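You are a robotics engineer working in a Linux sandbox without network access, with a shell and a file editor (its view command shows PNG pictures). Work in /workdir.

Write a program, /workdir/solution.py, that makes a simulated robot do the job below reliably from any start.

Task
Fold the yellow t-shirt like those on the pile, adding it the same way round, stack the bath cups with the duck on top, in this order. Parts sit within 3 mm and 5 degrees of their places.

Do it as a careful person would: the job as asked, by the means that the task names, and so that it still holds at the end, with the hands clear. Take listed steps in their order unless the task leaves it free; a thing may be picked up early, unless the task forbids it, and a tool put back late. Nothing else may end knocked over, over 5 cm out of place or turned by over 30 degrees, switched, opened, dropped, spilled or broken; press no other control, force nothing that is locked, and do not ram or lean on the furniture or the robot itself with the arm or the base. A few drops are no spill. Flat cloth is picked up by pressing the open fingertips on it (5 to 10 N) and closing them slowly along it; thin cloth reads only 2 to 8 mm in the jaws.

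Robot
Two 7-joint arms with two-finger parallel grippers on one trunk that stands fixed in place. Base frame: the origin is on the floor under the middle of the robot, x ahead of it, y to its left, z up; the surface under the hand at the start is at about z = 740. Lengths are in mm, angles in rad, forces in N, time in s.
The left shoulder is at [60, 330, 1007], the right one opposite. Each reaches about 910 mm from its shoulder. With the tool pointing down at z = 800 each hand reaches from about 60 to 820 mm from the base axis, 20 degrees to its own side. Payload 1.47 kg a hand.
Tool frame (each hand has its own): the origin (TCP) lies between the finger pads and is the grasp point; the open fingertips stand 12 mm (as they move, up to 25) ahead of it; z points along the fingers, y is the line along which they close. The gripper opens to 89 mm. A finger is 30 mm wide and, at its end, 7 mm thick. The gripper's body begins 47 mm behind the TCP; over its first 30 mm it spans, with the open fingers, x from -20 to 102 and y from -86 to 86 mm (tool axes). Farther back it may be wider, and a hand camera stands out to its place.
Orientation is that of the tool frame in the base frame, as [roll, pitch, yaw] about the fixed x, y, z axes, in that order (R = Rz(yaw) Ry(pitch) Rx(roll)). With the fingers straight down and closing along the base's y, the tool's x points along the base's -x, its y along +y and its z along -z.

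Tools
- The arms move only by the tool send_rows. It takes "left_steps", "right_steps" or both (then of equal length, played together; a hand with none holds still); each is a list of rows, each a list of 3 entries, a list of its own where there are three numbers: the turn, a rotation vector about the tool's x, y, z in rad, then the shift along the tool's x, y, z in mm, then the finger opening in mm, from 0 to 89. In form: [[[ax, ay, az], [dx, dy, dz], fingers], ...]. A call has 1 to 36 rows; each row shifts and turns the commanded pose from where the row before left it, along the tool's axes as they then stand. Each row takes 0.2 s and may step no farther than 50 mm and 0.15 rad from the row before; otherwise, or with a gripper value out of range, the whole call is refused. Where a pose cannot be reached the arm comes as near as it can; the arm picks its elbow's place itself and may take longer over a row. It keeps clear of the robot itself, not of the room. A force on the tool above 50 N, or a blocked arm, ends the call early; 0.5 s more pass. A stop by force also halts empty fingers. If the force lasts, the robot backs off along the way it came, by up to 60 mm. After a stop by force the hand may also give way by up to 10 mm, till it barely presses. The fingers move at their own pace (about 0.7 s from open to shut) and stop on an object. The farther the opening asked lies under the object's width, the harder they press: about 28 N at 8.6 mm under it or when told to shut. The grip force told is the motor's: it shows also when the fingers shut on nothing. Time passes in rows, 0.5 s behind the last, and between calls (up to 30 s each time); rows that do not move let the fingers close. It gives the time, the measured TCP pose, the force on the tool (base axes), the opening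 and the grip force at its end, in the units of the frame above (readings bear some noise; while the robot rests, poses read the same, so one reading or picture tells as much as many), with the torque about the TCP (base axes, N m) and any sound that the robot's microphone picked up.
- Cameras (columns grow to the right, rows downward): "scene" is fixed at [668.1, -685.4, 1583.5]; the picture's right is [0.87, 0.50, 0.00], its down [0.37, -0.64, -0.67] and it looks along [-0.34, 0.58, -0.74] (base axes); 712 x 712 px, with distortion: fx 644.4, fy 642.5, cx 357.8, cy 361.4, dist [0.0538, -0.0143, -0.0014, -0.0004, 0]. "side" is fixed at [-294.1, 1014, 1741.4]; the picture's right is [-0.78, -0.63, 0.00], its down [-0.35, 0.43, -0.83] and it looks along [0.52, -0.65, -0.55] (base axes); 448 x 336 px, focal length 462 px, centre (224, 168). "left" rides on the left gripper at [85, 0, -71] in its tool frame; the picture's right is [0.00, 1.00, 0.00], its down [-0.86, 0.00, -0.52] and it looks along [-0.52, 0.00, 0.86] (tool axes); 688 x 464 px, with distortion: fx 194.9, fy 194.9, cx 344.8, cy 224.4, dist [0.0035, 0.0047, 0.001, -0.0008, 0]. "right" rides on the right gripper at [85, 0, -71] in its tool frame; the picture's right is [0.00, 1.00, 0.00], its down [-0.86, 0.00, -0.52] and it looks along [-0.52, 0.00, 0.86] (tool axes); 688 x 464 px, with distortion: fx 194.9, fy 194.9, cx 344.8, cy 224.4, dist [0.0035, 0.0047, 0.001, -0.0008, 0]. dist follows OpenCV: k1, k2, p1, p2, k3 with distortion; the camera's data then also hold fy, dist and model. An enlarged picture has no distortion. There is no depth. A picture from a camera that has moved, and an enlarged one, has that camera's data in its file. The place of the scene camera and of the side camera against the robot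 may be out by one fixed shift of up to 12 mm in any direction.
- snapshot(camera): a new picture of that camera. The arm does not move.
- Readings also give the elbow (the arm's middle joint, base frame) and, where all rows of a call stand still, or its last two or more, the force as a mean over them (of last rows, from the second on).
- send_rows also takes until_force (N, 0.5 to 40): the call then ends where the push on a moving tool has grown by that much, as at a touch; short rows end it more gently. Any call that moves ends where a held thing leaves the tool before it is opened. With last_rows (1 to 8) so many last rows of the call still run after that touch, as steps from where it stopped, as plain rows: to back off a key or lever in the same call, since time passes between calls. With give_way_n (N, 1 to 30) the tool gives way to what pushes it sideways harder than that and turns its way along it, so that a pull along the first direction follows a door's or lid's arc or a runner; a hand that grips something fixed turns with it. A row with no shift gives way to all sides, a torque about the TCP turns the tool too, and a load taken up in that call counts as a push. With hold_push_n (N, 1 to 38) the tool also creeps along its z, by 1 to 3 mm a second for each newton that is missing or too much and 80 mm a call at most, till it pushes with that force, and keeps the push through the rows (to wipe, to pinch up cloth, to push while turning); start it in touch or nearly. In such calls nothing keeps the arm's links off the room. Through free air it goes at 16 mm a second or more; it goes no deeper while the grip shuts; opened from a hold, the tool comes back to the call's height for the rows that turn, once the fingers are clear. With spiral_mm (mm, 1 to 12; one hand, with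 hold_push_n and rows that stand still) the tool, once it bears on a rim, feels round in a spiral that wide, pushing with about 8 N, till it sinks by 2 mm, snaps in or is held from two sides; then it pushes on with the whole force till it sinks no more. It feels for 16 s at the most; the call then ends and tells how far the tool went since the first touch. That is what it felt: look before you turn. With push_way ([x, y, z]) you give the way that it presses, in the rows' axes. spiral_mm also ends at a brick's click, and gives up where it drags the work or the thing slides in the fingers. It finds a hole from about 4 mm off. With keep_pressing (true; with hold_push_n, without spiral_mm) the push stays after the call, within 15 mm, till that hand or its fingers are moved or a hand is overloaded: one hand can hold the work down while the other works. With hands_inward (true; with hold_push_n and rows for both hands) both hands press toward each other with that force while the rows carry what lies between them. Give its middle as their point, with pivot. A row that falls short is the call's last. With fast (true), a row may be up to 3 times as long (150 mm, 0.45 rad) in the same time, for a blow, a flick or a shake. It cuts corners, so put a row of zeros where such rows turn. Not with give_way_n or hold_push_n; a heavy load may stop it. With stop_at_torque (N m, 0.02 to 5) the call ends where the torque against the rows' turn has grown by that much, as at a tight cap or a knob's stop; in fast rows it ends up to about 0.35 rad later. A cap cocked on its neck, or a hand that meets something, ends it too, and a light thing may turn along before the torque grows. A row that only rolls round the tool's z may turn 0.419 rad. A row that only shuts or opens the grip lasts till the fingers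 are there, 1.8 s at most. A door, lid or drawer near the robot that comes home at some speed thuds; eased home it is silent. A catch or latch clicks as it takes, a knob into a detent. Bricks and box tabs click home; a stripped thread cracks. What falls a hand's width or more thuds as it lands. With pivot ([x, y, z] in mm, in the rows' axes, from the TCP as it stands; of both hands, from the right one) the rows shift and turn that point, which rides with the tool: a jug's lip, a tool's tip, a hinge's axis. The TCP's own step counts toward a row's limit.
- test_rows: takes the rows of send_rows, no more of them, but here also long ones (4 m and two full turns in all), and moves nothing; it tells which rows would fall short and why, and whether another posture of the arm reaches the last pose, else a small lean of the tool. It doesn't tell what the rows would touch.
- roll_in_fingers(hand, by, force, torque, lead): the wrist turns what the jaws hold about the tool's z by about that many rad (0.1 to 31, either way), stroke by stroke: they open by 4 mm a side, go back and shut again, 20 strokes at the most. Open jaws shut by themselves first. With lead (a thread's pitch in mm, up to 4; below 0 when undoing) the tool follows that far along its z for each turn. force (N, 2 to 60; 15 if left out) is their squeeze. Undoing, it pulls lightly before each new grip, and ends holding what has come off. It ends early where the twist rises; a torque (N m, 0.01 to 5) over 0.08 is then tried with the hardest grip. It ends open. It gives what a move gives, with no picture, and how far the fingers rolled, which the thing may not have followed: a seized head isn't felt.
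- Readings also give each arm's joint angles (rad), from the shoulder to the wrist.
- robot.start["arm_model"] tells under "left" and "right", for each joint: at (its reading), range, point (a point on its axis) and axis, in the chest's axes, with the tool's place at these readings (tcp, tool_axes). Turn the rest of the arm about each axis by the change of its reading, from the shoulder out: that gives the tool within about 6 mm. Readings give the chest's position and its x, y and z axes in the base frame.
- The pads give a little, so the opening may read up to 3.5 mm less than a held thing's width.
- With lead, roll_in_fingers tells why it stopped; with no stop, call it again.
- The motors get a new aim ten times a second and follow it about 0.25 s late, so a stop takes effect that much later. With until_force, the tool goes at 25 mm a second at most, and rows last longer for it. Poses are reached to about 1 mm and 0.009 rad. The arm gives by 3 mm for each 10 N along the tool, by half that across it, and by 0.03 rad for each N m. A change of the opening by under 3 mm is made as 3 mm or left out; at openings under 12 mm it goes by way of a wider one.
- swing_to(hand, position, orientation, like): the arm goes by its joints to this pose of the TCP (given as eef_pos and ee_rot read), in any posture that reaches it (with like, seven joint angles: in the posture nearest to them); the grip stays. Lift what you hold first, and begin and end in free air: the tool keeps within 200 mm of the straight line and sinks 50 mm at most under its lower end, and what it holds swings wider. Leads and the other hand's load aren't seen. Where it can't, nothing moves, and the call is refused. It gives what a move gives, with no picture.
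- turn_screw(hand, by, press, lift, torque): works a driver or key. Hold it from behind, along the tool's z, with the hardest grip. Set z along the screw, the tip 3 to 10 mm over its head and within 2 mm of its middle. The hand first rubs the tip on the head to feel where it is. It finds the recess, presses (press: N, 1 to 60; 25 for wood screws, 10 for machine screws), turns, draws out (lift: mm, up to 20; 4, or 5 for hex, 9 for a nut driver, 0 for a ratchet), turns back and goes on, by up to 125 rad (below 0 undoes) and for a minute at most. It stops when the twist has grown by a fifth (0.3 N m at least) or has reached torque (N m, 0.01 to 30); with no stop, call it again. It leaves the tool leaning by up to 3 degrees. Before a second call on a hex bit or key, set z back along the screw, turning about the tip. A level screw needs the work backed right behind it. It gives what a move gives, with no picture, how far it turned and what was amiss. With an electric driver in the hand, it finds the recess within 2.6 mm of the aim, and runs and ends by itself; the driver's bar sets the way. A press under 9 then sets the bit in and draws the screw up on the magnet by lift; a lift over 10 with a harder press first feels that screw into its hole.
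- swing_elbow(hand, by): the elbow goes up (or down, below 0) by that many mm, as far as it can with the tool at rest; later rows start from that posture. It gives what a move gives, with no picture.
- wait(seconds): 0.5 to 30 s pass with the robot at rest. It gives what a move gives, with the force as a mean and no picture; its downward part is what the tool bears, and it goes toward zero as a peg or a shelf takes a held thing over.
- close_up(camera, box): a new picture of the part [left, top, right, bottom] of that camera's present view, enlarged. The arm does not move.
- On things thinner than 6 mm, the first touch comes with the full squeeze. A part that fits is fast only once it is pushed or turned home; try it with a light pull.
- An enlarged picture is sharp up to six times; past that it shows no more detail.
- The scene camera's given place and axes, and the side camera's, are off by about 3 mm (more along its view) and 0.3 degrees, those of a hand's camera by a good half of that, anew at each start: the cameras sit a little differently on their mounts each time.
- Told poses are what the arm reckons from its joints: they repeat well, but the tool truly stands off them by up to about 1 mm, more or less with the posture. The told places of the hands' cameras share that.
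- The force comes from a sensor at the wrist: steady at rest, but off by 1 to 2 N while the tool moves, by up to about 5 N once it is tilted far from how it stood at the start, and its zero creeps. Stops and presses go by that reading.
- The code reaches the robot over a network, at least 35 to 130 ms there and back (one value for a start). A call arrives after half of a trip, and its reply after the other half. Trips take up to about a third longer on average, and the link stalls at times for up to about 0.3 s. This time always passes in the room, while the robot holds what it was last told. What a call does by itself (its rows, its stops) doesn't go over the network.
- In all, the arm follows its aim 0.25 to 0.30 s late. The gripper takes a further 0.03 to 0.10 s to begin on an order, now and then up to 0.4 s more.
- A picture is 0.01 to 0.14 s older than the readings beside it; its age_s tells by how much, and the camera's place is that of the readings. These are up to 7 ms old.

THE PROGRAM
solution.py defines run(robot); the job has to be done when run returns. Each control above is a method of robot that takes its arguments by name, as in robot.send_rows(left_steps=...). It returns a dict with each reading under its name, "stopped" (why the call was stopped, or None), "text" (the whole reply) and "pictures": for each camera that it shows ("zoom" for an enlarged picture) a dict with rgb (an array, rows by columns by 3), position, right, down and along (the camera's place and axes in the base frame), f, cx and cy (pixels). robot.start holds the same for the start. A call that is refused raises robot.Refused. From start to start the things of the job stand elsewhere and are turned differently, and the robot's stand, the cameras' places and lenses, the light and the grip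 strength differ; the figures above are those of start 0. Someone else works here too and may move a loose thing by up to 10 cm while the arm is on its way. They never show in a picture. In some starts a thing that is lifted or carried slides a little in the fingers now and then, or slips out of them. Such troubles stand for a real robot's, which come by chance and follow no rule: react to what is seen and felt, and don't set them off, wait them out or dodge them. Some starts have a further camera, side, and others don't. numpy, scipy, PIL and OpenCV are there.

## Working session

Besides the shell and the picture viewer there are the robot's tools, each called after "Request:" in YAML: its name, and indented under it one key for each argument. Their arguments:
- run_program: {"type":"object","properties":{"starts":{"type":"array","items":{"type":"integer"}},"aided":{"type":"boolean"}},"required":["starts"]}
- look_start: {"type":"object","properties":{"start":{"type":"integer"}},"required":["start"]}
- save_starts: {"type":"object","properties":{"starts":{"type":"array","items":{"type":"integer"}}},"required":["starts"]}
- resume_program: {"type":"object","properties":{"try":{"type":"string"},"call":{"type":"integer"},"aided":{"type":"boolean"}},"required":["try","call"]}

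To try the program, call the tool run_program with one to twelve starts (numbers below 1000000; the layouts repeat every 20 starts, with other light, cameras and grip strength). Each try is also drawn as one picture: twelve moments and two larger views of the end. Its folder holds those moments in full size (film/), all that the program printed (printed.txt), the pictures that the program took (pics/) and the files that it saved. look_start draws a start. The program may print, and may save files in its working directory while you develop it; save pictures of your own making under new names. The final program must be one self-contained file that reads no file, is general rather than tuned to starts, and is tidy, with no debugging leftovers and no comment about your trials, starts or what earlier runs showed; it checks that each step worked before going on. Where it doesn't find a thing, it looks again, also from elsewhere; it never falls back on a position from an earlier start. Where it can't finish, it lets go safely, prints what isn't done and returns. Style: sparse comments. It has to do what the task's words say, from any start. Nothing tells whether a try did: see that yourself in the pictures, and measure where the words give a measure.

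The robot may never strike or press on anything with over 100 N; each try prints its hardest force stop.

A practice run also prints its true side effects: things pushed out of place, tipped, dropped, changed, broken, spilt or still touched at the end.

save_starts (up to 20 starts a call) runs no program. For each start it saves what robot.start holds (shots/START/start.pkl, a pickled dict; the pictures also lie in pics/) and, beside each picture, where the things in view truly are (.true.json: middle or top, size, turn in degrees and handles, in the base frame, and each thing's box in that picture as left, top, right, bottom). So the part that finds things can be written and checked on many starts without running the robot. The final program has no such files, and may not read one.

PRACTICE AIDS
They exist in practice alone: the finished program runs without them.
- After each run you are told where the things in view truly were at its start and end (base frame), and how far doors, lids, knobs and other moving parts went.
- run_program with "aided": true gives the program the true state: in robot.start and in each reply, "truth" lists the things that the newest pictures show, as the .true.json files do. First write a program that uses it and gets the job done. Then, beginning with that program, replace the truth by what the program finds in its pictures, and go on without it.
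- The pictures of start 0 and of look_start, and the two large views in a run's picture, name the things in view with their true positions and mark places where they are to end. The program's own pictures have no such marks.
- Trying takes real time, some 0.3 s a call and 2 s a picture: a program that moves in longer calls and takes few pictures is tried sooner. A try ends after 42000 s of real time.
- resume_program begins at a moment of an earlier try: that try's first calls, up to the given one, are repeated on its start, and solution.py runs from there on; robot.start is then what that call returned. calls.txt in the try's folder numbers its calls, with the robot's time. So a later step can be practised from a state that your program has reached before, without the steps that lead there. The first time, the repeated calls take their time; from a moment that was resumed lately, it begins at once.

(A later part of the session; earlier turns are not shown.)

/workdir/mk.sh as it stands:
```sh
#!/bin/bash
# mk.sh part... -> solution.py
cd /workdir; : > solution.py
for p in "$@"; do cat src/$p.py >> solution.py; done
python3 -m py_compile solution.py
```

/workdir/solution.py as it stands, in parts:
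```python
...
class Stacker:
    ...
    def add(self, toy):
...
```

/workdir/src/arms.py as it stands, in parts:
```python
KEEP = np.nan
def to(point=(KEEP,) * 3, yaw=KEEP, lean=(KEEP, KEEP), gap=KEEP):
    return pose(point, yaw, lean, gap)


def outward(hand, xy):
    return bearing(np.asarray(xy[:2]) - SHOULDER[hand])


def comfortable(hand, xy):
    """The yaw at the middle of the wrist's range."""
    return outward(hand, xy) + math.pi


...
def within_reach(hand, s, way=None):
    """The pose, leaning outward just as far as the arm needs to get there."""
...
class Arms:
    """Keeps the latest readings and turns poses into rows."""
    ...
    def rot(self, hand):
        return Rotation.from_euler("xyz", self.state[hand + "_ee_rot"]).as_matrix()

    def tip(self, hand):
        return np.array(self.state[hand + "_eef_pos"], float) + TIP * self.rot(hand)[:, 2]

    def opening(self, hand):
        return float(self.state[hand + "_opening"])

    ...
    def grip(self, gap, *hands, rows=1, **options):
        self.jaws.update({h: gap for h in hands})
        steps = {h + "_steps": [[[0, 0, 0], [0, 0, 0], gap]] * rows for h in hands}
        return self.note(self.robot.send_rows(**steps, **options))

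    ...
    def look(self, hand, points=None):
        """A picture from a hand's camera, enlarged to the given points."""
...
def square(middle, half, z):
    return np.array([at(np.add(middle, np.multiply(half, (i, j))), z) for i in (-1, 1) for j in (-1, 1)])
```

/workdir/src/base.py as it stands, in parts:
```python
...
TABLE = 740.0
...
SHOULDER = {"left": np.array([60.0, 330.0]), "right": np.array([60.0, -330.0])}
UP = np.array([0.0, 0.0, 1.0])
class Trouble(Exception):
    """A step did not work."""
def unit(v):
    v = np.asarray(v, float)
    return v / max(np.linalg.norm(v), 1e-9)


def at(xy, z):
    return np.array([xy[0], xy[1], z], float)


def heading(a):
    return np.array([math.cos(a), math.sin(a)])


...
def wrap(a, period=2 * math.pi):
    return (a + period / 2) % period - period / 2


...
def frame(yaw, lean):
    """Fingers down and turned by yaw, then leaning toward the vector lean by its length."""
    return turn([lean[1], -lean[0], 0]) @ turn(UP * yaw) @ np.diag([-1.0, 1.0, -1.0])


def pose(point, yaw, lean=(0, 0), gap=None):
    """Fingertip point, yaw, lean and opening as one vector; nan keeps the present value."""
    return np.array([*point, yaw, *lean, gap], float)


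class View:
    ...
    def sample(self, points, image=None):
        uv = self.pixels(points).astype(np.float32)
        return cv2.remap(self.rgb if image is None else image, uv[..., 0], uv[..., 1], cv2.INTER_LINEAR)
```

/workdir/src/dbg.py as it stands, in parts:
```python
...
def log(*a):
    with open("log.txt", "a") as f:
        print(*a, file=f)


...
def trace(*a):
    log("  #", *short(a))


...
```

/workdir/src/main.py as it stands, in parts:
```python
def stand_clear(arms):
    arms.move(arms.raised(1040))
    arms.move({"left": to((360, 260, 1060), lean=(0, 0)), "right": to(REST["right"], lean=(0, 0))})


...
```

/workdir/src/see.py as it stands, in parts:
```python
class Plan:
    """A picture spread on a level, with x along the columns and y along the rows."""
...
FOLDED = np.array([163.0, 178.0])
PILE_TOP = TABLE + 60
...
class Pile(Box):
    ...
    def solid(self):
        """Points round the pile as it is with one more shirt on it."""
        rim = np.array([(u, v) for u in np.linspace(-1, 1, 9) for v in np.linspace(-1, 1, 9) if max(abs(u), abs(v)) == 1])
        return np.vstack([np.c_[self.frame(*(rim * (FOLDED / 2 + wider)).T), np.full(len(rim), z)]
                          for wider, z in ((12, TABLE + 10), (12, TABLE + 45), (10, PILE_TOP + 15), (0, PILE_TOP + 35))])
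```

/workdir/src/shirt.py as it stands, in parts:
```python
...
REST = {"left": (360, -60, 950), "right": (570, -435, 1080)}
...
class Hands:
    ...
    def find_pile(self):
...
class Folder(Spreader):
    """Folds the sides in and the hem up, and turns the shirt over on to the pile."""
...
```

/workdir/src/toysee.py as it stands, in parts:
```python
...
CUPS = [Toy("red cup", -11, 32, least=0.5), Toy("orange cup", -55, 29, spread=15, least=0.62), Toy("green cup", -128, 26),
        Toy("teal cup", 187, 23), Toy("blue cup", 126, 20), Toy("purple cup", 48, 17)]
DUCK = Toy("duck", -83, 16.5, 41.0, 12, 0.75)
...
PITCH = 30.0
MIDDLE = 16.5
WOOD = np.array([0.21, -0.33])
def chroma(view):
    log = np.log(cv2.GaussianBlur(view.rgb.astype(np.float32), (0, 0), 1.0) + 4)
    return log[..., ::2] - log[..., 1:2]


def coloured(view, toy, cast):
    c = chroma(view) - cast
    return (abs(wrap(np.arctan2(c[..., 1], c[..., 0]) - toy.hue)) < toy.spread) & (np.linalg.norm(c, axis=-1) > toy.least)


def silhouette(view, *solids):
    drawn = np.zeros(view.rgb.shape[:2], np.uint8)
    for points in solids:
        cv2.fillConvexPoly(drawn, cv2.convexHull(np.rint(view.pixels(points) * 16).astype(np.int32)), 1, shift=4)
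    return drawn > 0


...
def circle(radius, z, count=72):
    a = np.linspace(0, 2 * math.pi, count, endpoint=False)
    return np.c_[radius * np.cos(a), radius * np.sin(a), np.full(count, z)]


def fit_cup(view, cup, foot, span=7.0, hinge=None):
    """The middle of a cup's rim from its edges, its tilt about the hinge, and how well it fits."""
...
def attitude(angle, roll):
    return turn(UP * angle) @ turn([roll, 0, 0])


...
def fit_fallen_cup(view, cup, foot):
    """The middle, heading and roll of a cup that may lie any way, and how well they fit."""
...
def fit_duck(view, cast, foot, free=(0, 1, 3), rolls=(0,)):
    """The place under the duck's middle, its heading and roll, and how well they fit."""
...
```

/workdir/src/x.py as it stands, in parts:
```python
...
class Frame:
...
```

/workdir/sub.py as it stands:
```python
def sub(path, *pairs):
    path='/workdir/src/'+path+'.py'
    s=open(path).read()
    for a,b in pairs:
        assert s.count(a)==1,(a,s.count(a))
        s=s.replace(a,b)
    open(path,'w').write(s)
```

```bash
cd /workdir && ls runs | tail -30; ls runs/034_start38* runs/034_start38*/pics | tail -30; grep -h DROP runs/035*/log.txt
```

```text
033_start20
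033_start21
033_start22
033_start23
033_start24
033_start25
033_start26
033_start27
033_start28
033_start29
033_start30
033_start31
034_start32
034_start33
034_start34
034_start35
034_start36
034_start37
034_start38
034_start39
034_start40
034_start41
034_start42
034_start43
035_start38
035_start44
035_start45
035_start46
035_start47
035_start48
290_zoom.json
290_zoom.png
292_zoom.json
292_zoom.png
294_zoom.json
294_zoom.png
298_zoom.json
298_zoom.png
300_zoom.json
300_zoom.png
302_zoom.json
302_zoom.png
304_zoom.json
304_zoom.png
307_zoom.json
307_zoom.png
309_zoom.json
309_zoom.png
312_zoom.json
312_zoom.png
314_zoom.json
314_zoom.png
317_zoom.json
317_zoom.png
319_zoom.json
319_zoom.png
321_zoom.json
321_zoom.png
323_zoom.json
323_zoom.png
DROP green cup 91.0 [452. 171.] {'centre': [565.0, 119.0, 756.0], 'tilt': 180, 'yaw': 127.0}
DROP teal cup 121.0 [519. 191.] {'centre': [436.0, 360.0, 756.0], 'tilt': 180, 'yaw': 171.0}
DROP blue cup 151.0 [465. 182.] {'centre': [434.0, 489.0, 761.0], 'tilt': 91, 'yaw': -152.0}
DROP purple cup 181.0 [444. 100.] None
DROP duck 211.0 [517. 191.] None
DROP orange cup 61.0 [487. 191.] {'centre': [444.0, 167.0, 756.0], 'tilt': 0, 'yaw': 20.0}
DROP green cup 91.0 [463. 181.] {'centre': [543.0, 217.0, 756.0], 'tilt': 180, 'yaw': -110.0}
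DROP teal cup 121.0 [437. 141.] {'centre': [378.0, 171.0, 756.0], 'tilt': 180, 'yaw': -7.0}
DROP blue cup 151.0 [467. 184.] {'centre': [456.0, 69.0, 756.0], 'tilt': 180, 'yaw': 93.0}
DROP purple cup 181.0 [529. 185.] None
DROP duck 211.0 [438. 148.] None
DROP teal cup 121.0 [438. 153.] {'centre': [455.0, 177.0, 756.0], 'tilt': 0, 'yaw': 45.0}
DROP blue cup 151.0 [439. 109.] {'centre': [408.0, 155.0, 761.0], 'tilt': 91, 'yaw': -60.0}
DROP purple cup 181.0 [473. 190.] {'centre': [469.0, 437.0, 758.0], 'tilt': 91, 'yaw': 138.0}
DROP duck 211.0 [435. 124.] {'centre': [-364.0, -275.0, 20.0], 'tilt': 0, 'yaw': -46.0}
DROP green cup 91.0 [546. 176.] None
DROP teal cup 121.0 [444. 158.] None
DROP blue cup 151.0 [438. 133.] None
DROP duck 211.0 [439. 119.] None
DROP orange cup 61.0 [456. 174.] {'centre': [392.0, 211.0, 756.0], 'tilt': 0, 'yaw': 56.0}
DROP green cup 91.0 [441. 149.] {'centre': [438.0, 123.0, 767.0], 'tilt': 142, 'yaw': 62.0}
DROP teal cup 121.0 [438. 136.] {'centre': [438.0, 242.0, 756.0], 'tilt': 180, 'yaw': 31.0}
DROP blue cup 151.0 [464. 180.] None
DROP purple cup 181.0 [441. 150.] None
DROP duck 211.0 [539. 180.] {'centre': [657.0, 465.0, 752.0], 'tilt': 115, 'yaw': 47.0}
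DROP green cup 91.0 [470. 186.] {'centre': [581.0, 150.0, 769.0], 'tilt': 110, 'yaw': 75.0}
DROP teal cup 121.0 [442.  99.] {'centre': [323.0, 178.0, 764.0], 'tilt': 91, 'yaw': 172.0}
DROP purple cup 181.0 [540. 178.] {'centre': [774.0, 256.0, 756.0], 'tilt': 0, 'yaw': -26.0}
DROP duck 211.0 [469. 185.] {'centre': [658.0, 305.0, 760.0], 'tilt': 0, 'yaw': -94.0}
```

```bash
cd /workdir && sed -n 214,228p runs/034_start38/calls.txt | cut -c1-220; grep -n "trouble" runs/034_start38/log.txt | head -5; grep -n -B6 -A3 "trouble" runs/035_start46/log.txt | cut -c1-250 | head -60; cat runs/034_start38/printed.txt | tail -5
```

```text
214 435.5 s send_rows
215 435.6 s close_up
216 440.5 s send_rows
217 440.5 s close_up
218 443.5 s send_rows
219 443.6 s close_up
220 444.5 s send_rows
221 446.4 s send_rows
222 448.3 s send_rows
223 452.1 s send_rows
224 455.7 s send_rows
225 458.2 s send_rows
226 459.4 s send_rows
227 462.1 s send_rows
228 462.1 s close_up
73:  # trouble the green cup is not as expected
97:  # trouble the left hand did not get there: stopped in row 16 (left hand): the held thing left the tool; the commanded pose is now the measured one
102:  # trouble the blue cup is not in view
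107:  # trouble the blue cup is not in view
112:  # trouble the blue cup is not in view
28-  # grasp [14, 15, [755, 107, 748, 2.83, 0.14, -0.05, 50]]
29-  # measure purple cup False ['758.4', '105.2', '740.9'] 0.0 1.91
30-   ! ['heard: thud']
31-[155|136.5] NOT ARRIVED L[705 121 888] y2.57 l0.15 o28.0 f[-0.4 -0.2  0.2] R[ 570 -435 1080] y3.14 l0.01 o88.8 f[ 0.   0.3 -0.3] e-490 STOP stopped in row 6 (left hand): the held thing left the tool; the commanded pose is now the measured one
32-   q [0.47, 0.66, -0.25, 1.32, 0.23, 1.04, -0.39] [-1.25, 0.7, 1.64, 1.39, -0.7, 1.75, 0.26]
33-      ["left joints allow a turn about the tool's z of: [2.967, -3.665]", 'heard: thud', 'stopped in row 6 (left hand): the held thing left the tool; the commanded pose is now the measured one']
34:trouble purple cup the left hand did not get there: stopped in row 6 (left hand): the held thing left the tool; the commanded pose is now the measured one
35-  # survey {'green cup': [670, 90], 'teal cup': [625, 140], 'blue cup': [540, 196], 'purple cup': [712, -19], 'duck': [440, 227]}
36-  # survey {'green cup': [670, 90], 'teal cup': [625, 140], 'blue cup': [540, 196], 'purple cup': [712, -19], 'duck': [440, 227], 'orange cup': [507, 130]}
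37-  # grasp [15, 15, [440, 227, 748, 2.88, -0.0, 0.0, 49]]
Not done: the cups and the duck are not all stacked: the blue cup is not on the tower (the blue cup is not in view)
```

```bash
cd /workdir && python3 - <<'E'
from PIL import Image
import glob
fs=sorted(glob.glob('runs/034_start38/pics/*zoom.png'))
fs=[f for f in fs if int(f.split('/')[-1][:3])>=226][:6]
print(fs)
ims=[Image.open(f).convert('RGB') for f in fs]
W=Image.new('RGB',(1500,900))
for i,im in enumerate(ims):
    im.thumbnail((500,450)); W.paste(im,((i%3)*500,(i//3)*450))
W.save('v/a.jpg',quality=88)
E
```

```text
['runs/034_start38/pics/227_zoom.png', 'runs/034_start38/pics/232_zoom.png', 'runs/034_start38/pics/233_zoom.png', 'runs/034_start38/pics/239_zoom.png', 'runs/034_start38/pics/241_zoom.png', 'runs/034_start38/pics/243_zoom.png']
```

View /workdir/v/a.jpg

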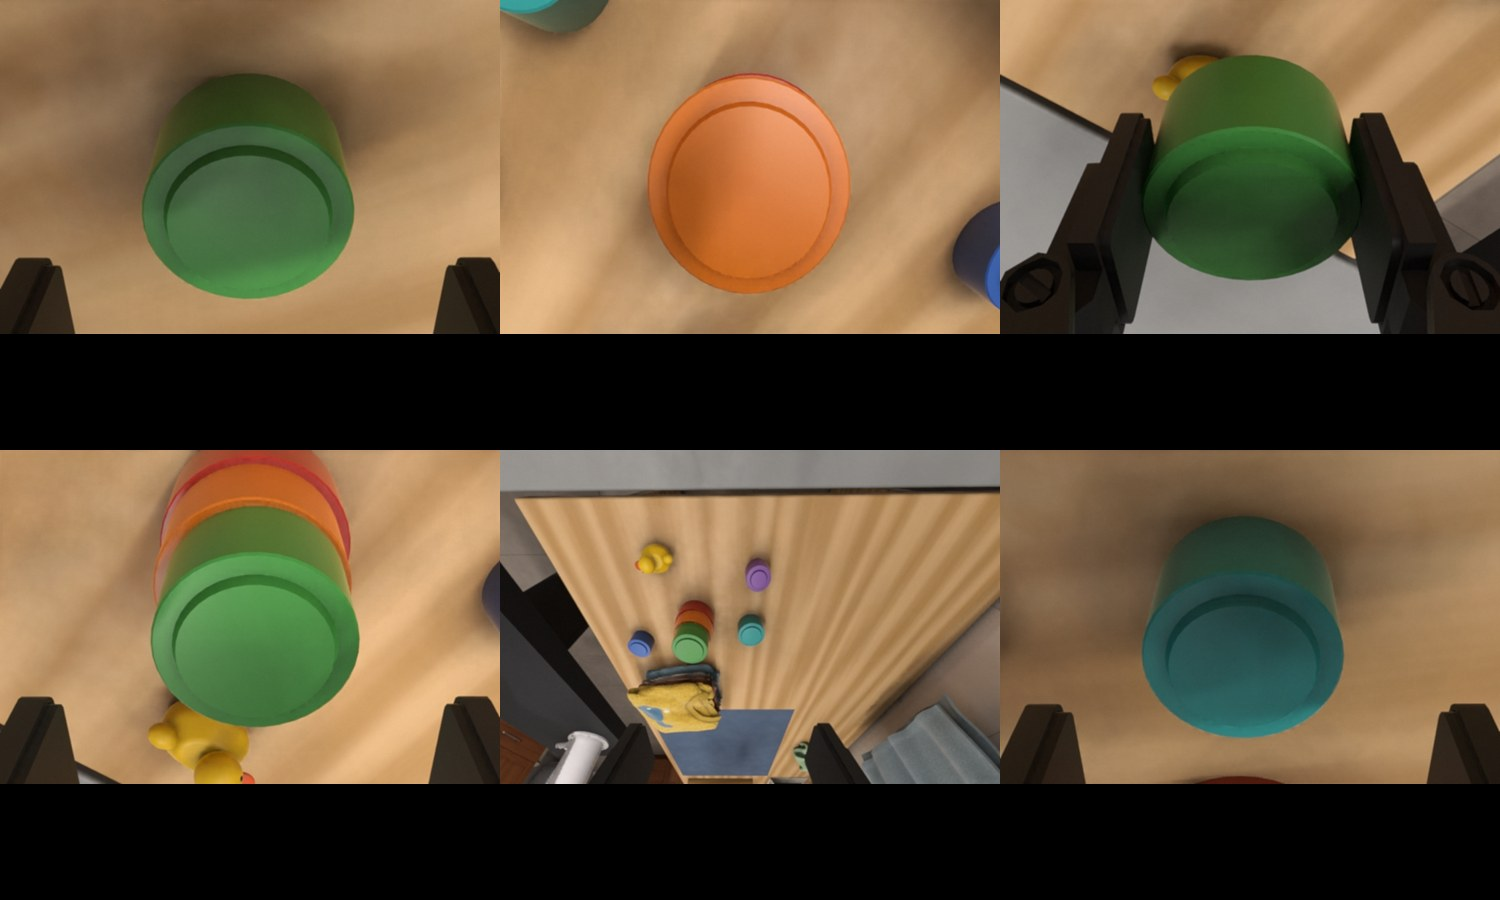

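```bash
cd /workdir && cat sub.py && cat > src/toys.py <<'E'


TOY_AREA = np.array([(300, -110), (860, 300)])
STRAY_AREA = np.array([(290, -115), (880, 440)])
BORDER = np.array([(x, 488, TABLE + z) for x in range(280, 900, 25) for z in (20, 60, 105)])
LOOKOUTS = [pose((560, 200, 1000), 1.5 * math.pi, (0, -0.3), 89), pose((640, 130, 1040), math.pi, (0, 0), 89),
            pose((470, 60, 1010), 0.5 * math.pi, (0, 0.2), 89), pose((400, 200, 1000), 1.25 * math.pi, (0.3, -0.3), 89)]
HOLD = 8.0
LEANS = (-0.55, 1.0)
CAMERA_BIAS = 0.7


def hand_clearance(points, s):
    """The least distance from points to the hand, taken as a few boxes behind its fingertips."""
    half = s[6] / 2
    boxes = np.array([((-15, -half - 12, -35), (15, half + 12, 0)), ((-18, -half - 30, -72), (18, half + 30, -35)),
                      ((-22, -57 - half * 0.66, -110), (22, 57 + half * 0.66, -72)), ((0, -30, -140), (108, 30, -68)),
                      ((-64, -45, -340), (64, 45, -102))])
    local = ((points - s[:3]) @ frame(s[3], s[4:6]))[:, None]
    out = np.maximum(boxes[:, 0] - local, local - boxes[:, 1])
    return (np.linalg.norm(np.maximum(out, 0), axis=-1) + np.minimum(out.max(-1), 0)).min()


def around(middle, yaw, lean, gap=KEEP):
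    """The pose with that point between the pads, leaning about the line along which they close."""
    s = pose(middle, yaw, -lean * heading(yaw), gap)
    s[:3] += (MIDDLE - HOLD) * frame(yaw, s[4:6])[:, 2]
    s[2] = max(s[2], TABLE + 3 + 15 * abs(math.sin(lean)))
    return s


def lean_of(s):
    return -s[4:6] @ heading(s[3])


class Stacker:
    """Stacks the cups by size on the largest, with the duck on top."""

    def __init__(self, arms, pile):
        self.arms, self.pile = arms, pile
        self.cast, self.places, self.tower, self.axis = 0, {}, None, None
        self.level = 1
        self.taken_from = None
        self.random = np.random.default_rng(2)

    def top(self):
        return TABLE + PITCH * self.level + 3

    def go(self, *poses):
        A = self.arms
        A.go("left", *poses)
        if A.state["stopped"] or not A.arrived:
            raise Trouble("the left hand did not get there: %s" % (A.state["stopped"] or "out of reach"))

    def travel(self, goal):
        here = self.arms.tip("left")
        z = max(PILE_TOP + 75, self.top() + 55)
        self.go(to(at(here, max(z, here[2]))), higher(goal, max(0, z - goal[2])), goal)

    def carry(self, toy, goal):
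        """Takes the held toy low over the table for as far as there is room, and rises only then."""
        tall = np.vstack([self.pile.solid(), self.tower_points(), BORDER])
        way = np.linspace(self.arms.pose("left"), np.r_[goal[:6], self.arms.jaws["left"]], 30)
        way[:, 2] = max(way[0, 2], TABLE + 62)
        way[:, 6] = 2 * toy.radius
        free = [hand_clearance(tall, s) > 12 and np.linalg.norm(tall[:, :2] - s[:2], axis=1).min() > toy.radius + 18 for s in way]
        way[:, 6] = KEEP
        end = max(0, np.argmin(free + [False]) - 1)
        z = max(way[0, 2], goal[2]) if all(free) else max(self.top() + 28, goal[2])
        if self.pile.gap(way[end:]).min() < 50:
            z = max(z, PILE_TOP + 75)
        self.go(way[0], way[end], higher(way[end], z - way[0, 2]), higher(goal, z - goal[2]), goal)

    def spot(self, view, toy, z, area=TOY_AREA, margin=12):
        """How fully a disc of the toy's colour shows at that height, and where."""
        plan = Plan(view, *area, z, 2.0)
        seen = coloured(view, toy, self.cast) & ~silhouette(view, self.pile.solid(margin))
        disc = cv2.getStructuringElement(cv2.MORPH_ELLIPSE, (int(toy.radius + 3) | 1,) * 2).astype(np.float32)
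        share = cv2.filter2D(view.sample(plan.grid, seen.astype(np.float32)), -1, disc / disc.sum(), borderType=cv2.BORDER_CONSTANT)
        share = cv2.GaussianBlur(share, (0, 0), 2)
        return share.max(), plan.points(share > share.max() - 0.04).mean(0)

    def survey(self, first):
        """Finds the tower and the loose toys, looking from one place after another."""
        places, strays, standing = {}, [], []
        under, wanted = TOYS[self.level - 1:self.level + 1]
        for i in range(len(LOOKOUTS)):
            self.travel(LOOKOUTS[(first + i) % len(LOOKOUTS)])
            view = self.arms.look("left", square(STRAY_AREA.mean(0), np.ptp(STRAY_AREA, axis=0) / 2, TABLE))
            wood = view.sample(Plan(view, (330, 60), (800, 260), TABLE, 10).grid, chroma(view)).reshape(-1, 2)
            self.cast = np.median(wood[wood.any(1)], 0) - WOOD
            for k, toy in enumerate(TOYS):
                share, xy = self.spot(view, toy, TABLE + 17 + PITCH * k * (k < self.level))
                if share > 0.42 and k >= self.level - 1:
                    places.setdefault(toy, xy)
                if share > 0.42 and k < self.level > 1 and np.linalg.norm(xy - self.tower) < 24:
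                    standing.append(k + 1)
            strays.append(self.spot(view, wanted, TABLE + 17, STRAY_AREA, -4))
            trace("survey", {t.name: p for t, p in places.items()}, standing, strays[-1])
            if len(places) == len(TOYS) - self.level + 1 and (self.level == 1 or self.level in standing):
                break
        if standing and max(standing) < self.level:
            self.level = max(standing)
            return self.survey(first)
        share, xy = max(strays, key=lambda f: f[0])
        if share > 0.25:
            places.setdefault(wanted, xy)
        for toy in (under, wanted):
            if toy not in places:
                raise Trouble("the %s is not in view" % toy.name)
        seen, self.places = places.pop(under), places
        if self.tower is None or np.linalg.norm(seen - self.tower) > 24:
            self.tower = seen

    def tower_points(self):
        return np.vstack([circle(cup.radius, TABLE + PITCH * i + z, 16) + at(self.tower, 0)
                          for i, cup in enumerate(CUPS[:self.level]) for z in (15, 33)])

    def obstacles(self, toy, margin=12, tower=True):
        others = [circle(t.radius + (6 if t is DUCK else 2), TABLE + z, 16) + at(xy, 0)
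                  for t, xy in self.places.items() if t is not toy for z in (15, t.height)]
        return np.vstack([self.pile.solid(margin), BORDER, *others, *([self.tower_points()] if tower else [])])

    def grasp(self, toy, foot, luck, facing=None, most=0.65, wider=0):
        """The pose for taking the toy that keeps best clear of everything else."""
        for margin in (12, 0):
            points, found = self.obstacles(toy, margin, foot[2] < TABLE + 15), []
            for off in np.arange(-2.5, 2.51, 0.125):
                yaw = comfortable("left", foot) + off
                askew = 0 if facing is None else abs(wrap(yaw - facing, math.pi))
                for lean in (0, 0.15, 0.3, 0.45, 0.6, 0.8, -0.15, -0.3):
                    s = pose(foot + HOLD * UP, yaw, -lean * heading(yaw), 2 * toy.radius + 16 + 10 * askew + wider)
                    if askew < most and np.allclose(within_reach("left", s), s) and (room := hand_clearance(points, s)) > -3:
                        found.append((min(room, 15) - 9 * abs(lean) - 0.8 * abs(off) - 14 * askew + luck * self.random.random(), s))
            if found:
                trace("grasp", margin, max(found, key=lambda f: f[0]))
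                return max(found, key=lambda f: f[0])[1]
        raise Trouble("there is no room to take the %s" % toy.name)

    def free_place(self, toy):
        """The place on the table and the yaw at which the hand has most room to lean both ways."""
        points = self.obstacles(toy)

        def room(place):
            gaps = [hand_clearance(points, around(at(place[0], TABLE + MIDDLE), place[1], lean, 2 * toy.radius + 24)) for lean in LEANS]
            return min(*gaps, np.linalg.norm(points[:, :2] - place[0], axis=1).min() - toy.radius - 15)

        return max(((SHOULDER["left"] + far * heading(a), a + math.pi + off)
                    for far in (450, 495, 540) for a in np.arange(-0.75, -0.05, 0.05) for off in (0, -0.5, 0.5)), key=room)

    def measure(self, toy, foot, held=False, span=14):
        """The middle of the toy's underside near that place, and the duck's heading or a held cup's tilt."""
        A = self.arms
        for wider in (0, 13):
            view = A.look("left", np.vstack([circle(toy.radius + 14 + wider, z) + foot for z in (-5, toy.height + 3)]))
            if toy is DUCK:
                found, angle, _, match = fit_duck(view, self.cast, foot, (0, 1, 2, 3) if held else (0, 1, 3))
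            else:
                found, angle, match = fit_cup(view, toy, foot, (10 if held else span) + wider, A.rot("left")[:, 1] if held else None)
            trace("measure", toy.name, held, found.round(1).astype(str), angle, match)
            if match > (0.72 if toy is DUCK else 1.8):
                return found, angle
        raise Trouble("the %s is not as expected" % toy.name)

    def holding(self):
        return self.arms.state["left_grasp_force"] > 3 and self.arms.opening("left") > 20

    def check_hold(self, toy, slack=4.5):
        if not self.holding() or abs(self.arms.opening("left") - 2 * toy.radius - 1) > slack:
            raise Trouble("the %s is not in the fingers" % toy.name)

    def take(self, toy, s, slack=4.5):
        A = self.arms
        A.go("left", s, until_force=5)
        if A.state["stopped"]:
            raise Trouble("something is under the fingers")
        A.grip(2 * toy.radius - 6 if slack < 5 else 22, "left", rows=2)
        self.taken_from = A.pose("left")
        self.check_hold(toy, slack)

    def lie_of(self, toy, luck):
        """The middle, heading and roll of a toy that may have fallen over."""
        xy = self.places[toy]
        self.travel(higher(self.grasp(toy, at(xy, TABLE), luck), 65))
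        view = self.arms.look("left", np.vstack([circle(toy.radius + 35, z) + at(xy, TABLE) for z in (-5, 2 * toy.radius + 3)]))
        foot = at(self.spot(view, toy, TABLE + 20, (xy - 55, xy + 55), -4)[1], TABLE)
        if toy is DUCK:
            foot, angle, roll, match = fit_duck(view, self.cast, foot, (0, 1, 3, 4), (0, 2, -2))
            middle, match = foot + MIDDLE * UP, 2.2 * match
        else:
            found, _, match = fit_cup(view, toy, foot, 14)
            trace("upright?", found, match)
            middle, angle, roll, match = (found + MIDDLE * UP, 0, 0, match) if match > 1.95 else fit_fallen_cup(view, toy, foot)
        trace("lie", toy.name, middle, angle, roll, match)
        if match < 1.45:
            raise Trouble("the %s is not as expected" % toy.name)
        return middle, angle, wrap(roll)

    def set_upright(self, toy, luck):
        """Takes a fallen toy to a free place and stands it up there, a quarter turn with each new grip."""
        A = self.arms
        middle, angle, roll = self.lie_of(toy, luck)
        self.places[toy] = middle[:2]
        if abs(roll) < 0.35:
            return
        facing = angle + math.pi / 2 if abs(roll) < 2.85 else None
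        s = self.grasp(toy, at(middle, TABLE), luck, facing, math.pi, 16 if toy is DUCK else 2)
        lean, along, gap = lean_of(s), math.sin(angle - s[3]), min(s[6] + 6, 89)
        self.travel(around(middle + 55 * UP, s[3], lean, s[6]))
        self.take(toy, around(middle, s[3], lean), 30)
        if facing is None or abs(along) > 0.8:
            turns, lean = divmod(lean - roll * math.copysign(1, along) - LEANS[0], math.pi / 2)
            turns, lean = int(turns), lean + LEANS[0]
        else:
            turns = 0
        xy, yaw = self.free_place(toy)
        trace("turns", turns, lean, xy, yaw)
        rest = [at(xy, TABLE + (toy.radius if k % 2 else MIDDLE)) for k in range(abs(turns), -1, -1)]
        self.carry(toy, around(rest[0] + 45 * UP, yaw, lean))
        for here, then in zip(rest, rest[1:] + [None]):
            A.go("left", around(here, yaw, lean), until_force=4)
            A.grip(gap, "left", rows=2)
            self.taken_from = None
            if then is not None:
                first, lean = LEANS[::np.sign(turns)]
                self.go(around(here + 3 * UP, yaw, first))
                self.take(toy, around(here, yaw, first), 30)
                self.go(around(here + 25 * UP, yaw, first), around(then + 25 * UP, yaw, lean))
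        self.go(higher(A.pose("left"), 60))
        self.places[toy] = xy

    def pick(self, toy, foot, luck):
        level = foot[2]
        s = self.grasp(toy, foot, luck)
        self.travel(higher(s, toy.height + 20))
        foot, angle = self.measure(toy, foot)
        if toy is DUCK:
            s = self.grasp(toy, at(foot, level), luck, angle)
            self.travel(higher(s, toy.height + 20))
            foot, angle = self.measure(toy, foot)
        self.go(to(at(foot, level + toy.height + 8)))
        self.take(toy, to(at(foot, level + max(HOLD, 3 + 15 * abs(math.sin(lean_of(s)))))))

    def place(self, toy):
        """Sets the held toy on the tower; returns where it is if it does not sit right."""
        A, under = self.arms, CUPS[self.level - 1]
        yaw = comfortable("left", self.tower) - 0.5
        hover = to(at(self.tower + 64 * heading(yaw), self.top() + 28), yaw, -lean_of(A.pose("left")) * heading(yaw))
        for offsets in ([(0, 0), (1.3, 0), (-1.3, 0)], [(0, 0), (0, 1.3), (0, -1.3)], [(0, 0), (2.2, 0), (-2.2, 0)]):
            self.carry(toy, hover)
            self.check_hold(toy)
            base, _ = self.measure(under, at(self.tower, self.top() - 33))
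            self.tower, error = base[:2], base[2] - (self.top() - 33)
            if abs(error) > 12:
                raise Trouble("the tower is not as it was")
            foot, angle = self.measure(toy, A.tip("left") + (error - HOLD) * UP, held=True)
            if toy is not DUCK and abs(angle) > 0.07:
                raise Trouble("the %s has turned in the fingers" % toy.name)
            if self.axis is None or np.linalg.norm(self.axis - self.tower) > 5:
                self.axis = self.tower
            seat = base + (33 if toy is DUCK else PITCH) * UP
            back = self.axis - self.tower
            back = unit(back) * min(np.linalg.norm(back), 1.5 if toy is DUCK else 0.8)
            goal = A.tip("left") + seat - foot + at(back - CAMERA_BIAS * heading(yaw), 0)
            for offset in offsets:
                aim = goal + at(Frame((0, 0), heading(yaw))(*offset[::-1]), 0)
                A.go("left", to(at(aim, max(A.tip("left")[2], aim[2] + 8))), to(aim + 8 * UP), speed=30)
                self.check_hold(toy)
                A.go("left", to(aim - (7 if toy is DUCK else 4) * UP), until_force=4, speed=3)
                self.check_hold(toy)
                trace("seat", A.tip("left") - goal, A.state["stopped"] is not None)
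                if A.tip("left")[2] < goal[2] + (1.3 if toy is not DUCK else 5):
                    return self.release(toy, seat)
                A.go("left", to(A.tip("left") + 8 * UP))
        raise Trouble("the %s does not go on" % toy.name)

    def release(self, toy, seat):
        A = self.arms
        A.grip(2 * toy.radius + 18, "left", rows=2)
        self.taken_from = None
        A.go("left", to(A.tip("left") + (toy.height + 20) * UP), speed=30)
        foot, _ = self.measure(toy, seat, span=7)
        trace("off", foot - seat)
        if np.linalg.norm((foot - seat)[:2]) > 2.5 or foot[2] - seat[2] > 1.6:
            return at(foot, self.top() - (0 if toy is DUCK else 3))
        return None

    def let_go(self):
        """Puts a held toy back on the table, and opens the hand."""
        A, toy, s = self.arms, TOYS[self.level], self.taken_from
        if s is not None and self.holding():
            if s[2] > TABLE + 30:
                xy, yaw = self.free_place(toy)
                s = around(at(xy, TABLE + MIDDLE), yaw, lean_of(s))
            with suppress(Trouble):
                if np.linalg.norm(A.tip("left") - s[:3]) > 5:
                    self.carry(toy, higher(s, 45))
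                A.go("left", to(s[:3] - 3 * UP), until_force=4)
        self.taken_from = None
        A.grip(min(89, max(A.jaws["left"], A.opening("left") + 16)), "left", rows=2)

    def build(self):
        astray, misses, reason = None, 0, None
        for _ in range(30):
            try:
                if astray is None:
                    self.survey(misses // 2)
                    if reason:
                        self.set_upright(TOYS[self.level], 2.0 * misses)
                toy = TOYS[self.level]
                self.pick(toy, at(self.places[toy], TABLE) if astray is None else astray, 2.0 * misses)
                astray = self.place(toy)
                reason = None if astray is None else "it does not sit right"
            except Trouble as trouble:
                trace("trouble", trouble)
                astray, reason = None, str(trouble)
                self.let_go()
            self.level, misses = (self.level, misses + 1) if reason else (self.level + 1, 0)
            if self.level == len(TOYS):
                return
            if misses > 8:
                break
        raise Trouble("the %s is not on the tower (%s)" % (TOYS[self.level].name, reason))
E
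python3 - <<'E'
from sub import sub
sub('toysee', ('DUCK_PARTS =', 'TOYS = CUPS + [DUCK]\nDUCK_PARTS ='))
sub('arms', ('def outward(hand, xy):', 'def higher(s, by):\n    return s + np.r_[0, 0, by, np.zeros(4)]\n\n\ndef outward(hand, xy):'))
sub('see', ('def solid(self):', 'def solid(self, margin=12):'),
 ('np.c_[self.frame(*(rim * (FOLDED / 2 + wider)).T), np.full(len(rim), z)]\n                          for wider, z in ((12, TABLE + 10), (12, TABLE + 45), (10, PILE_TOP + 15), (0, PILE_TOP + 35))])',
  'np.c_[self.frame(*(rim * (FOLDED / 2 + margin - less)).T), np.full(len(rim), z)]\n                          for less, z in ((0, TABLE + 10), (0, TABLE + 45), (2, PILE_TOP + 15), (12, PILE_TOP + 35))])'))
E
cat > src/slip.py <<'E'


ROUNDS = MISSES = 0
def truth_of(A, toy):
    for t in A.state.get("truth", []):
        if toy.name.split()[0] in t["name"] and ("cup" in t["name"] or "duck" in t["name"]):
            return {k: t[k] for k in ("centre", "tilt", "yaw") if k in t}


def run(robot):
    A = Arms(robot)
    rng = np.random.default_rng(int(A.state["pictures"]["scene"]["rgb"].sum()))
    folder = Folder(A)
    folder.find_pile()
    A.go("right", to(REST["right"], math.pi))
    S = Stacker(A, folder.pile)
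    dropped, armed = set(), [False]
    plain_rows, plain_carry, plain_lie = A.rows, S.carry, S.lie_of

    def rows(hand, track):
        r = plain_rows(hand, track)
        if armed[0]:
            armed[0] = False
            low = [i for i, s in enumerate(track) if s[2] < TABLE + 125] or [0]
            k = min(low[int(len(low) * rng.random() ** 0.6)], 30)
            log("SLIP row", k, "of", len(r), track[k][:3].round())
            r[:] = [[a, d, 2 * TOYS[S.level].radius + 10 if i >= k else f] for i, (a, d, f) in enumerate(r)]
            r[k + 3:] = [[[0, 0, 0], [0, 0, 0], r[-1][2]]] * len(r[k + 3:])
        return r

    def carry(toy, goal):
        if toy not in dropped:
            dropped.add(toy)
            armed[0] = True
        return plain_carry(toy, goal)

    def lie_of(toy, luck):
        try:
            return plain_lie(toy, luck)
        finally:
            log("   TRUE", truth_of(A, toy))
    A.rows, S.carry, S.lie_of = rows, carry, lie_of
    try:
        S.build()
    except Trouble as e:
        print(e)
        S.let_go()
    stand_clear(A)
E
./mk.sh base arms see toysee dbg shirt toys main slip && echo ok
```

```text
def sub(path, *pairs):
    path='/workdir/src/'+path+'.py'
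    s=open(path).read()
    for a,b in pairs:
        assert s.count(a)==1,(a,s.count(a))
        s=s.replace(a,b)
    open(path,'w').write(s)
ok
```

```bash
cd /workdir && python3 - <<'E'
from solution import *
rng=np.random.default_rng(0)
for _ in range(6):
    angle=rng.uniform(-3,3); roll=rng.choice([1.57,-1.57,2.4,3.14]); lean=rng.uniform(-.3,.8); yaw=angle+math.pi/2+math.pi*rng.integers(2)
    along=math.sin(angle-yaw)
    turns,l=divmod(lean-roll*math.copysign(1,along)-LEANS[0],math.pi/2); turns,l=int(turns),l+LEANS[0]
    F=lambda le: frame(yaw,-le*heading(yaw))
    R=F(l)@F(lean).T@attitude(angle,roll)
    for k in range(abs(turns)):
        a,b=LEANS[::np.sign(turns)]
        R=F(b)@F(a).T@R
    print(roll,turns,round(l,2),R[:,2].round(2))
E
```

```text
2.4 1 0.57 [ 0. -0.  1.]
1.57 -1 0.7 [-0.  0.  1.]
3.14 -2 0.3 [ 0. -0.  1.]
-1.57 1 -0.3 [-0. -0.  1.]
2.4 2 -0.24 [0. 0. 1.]
1.57 -1 0.3 [-0.  0.  1.]
```

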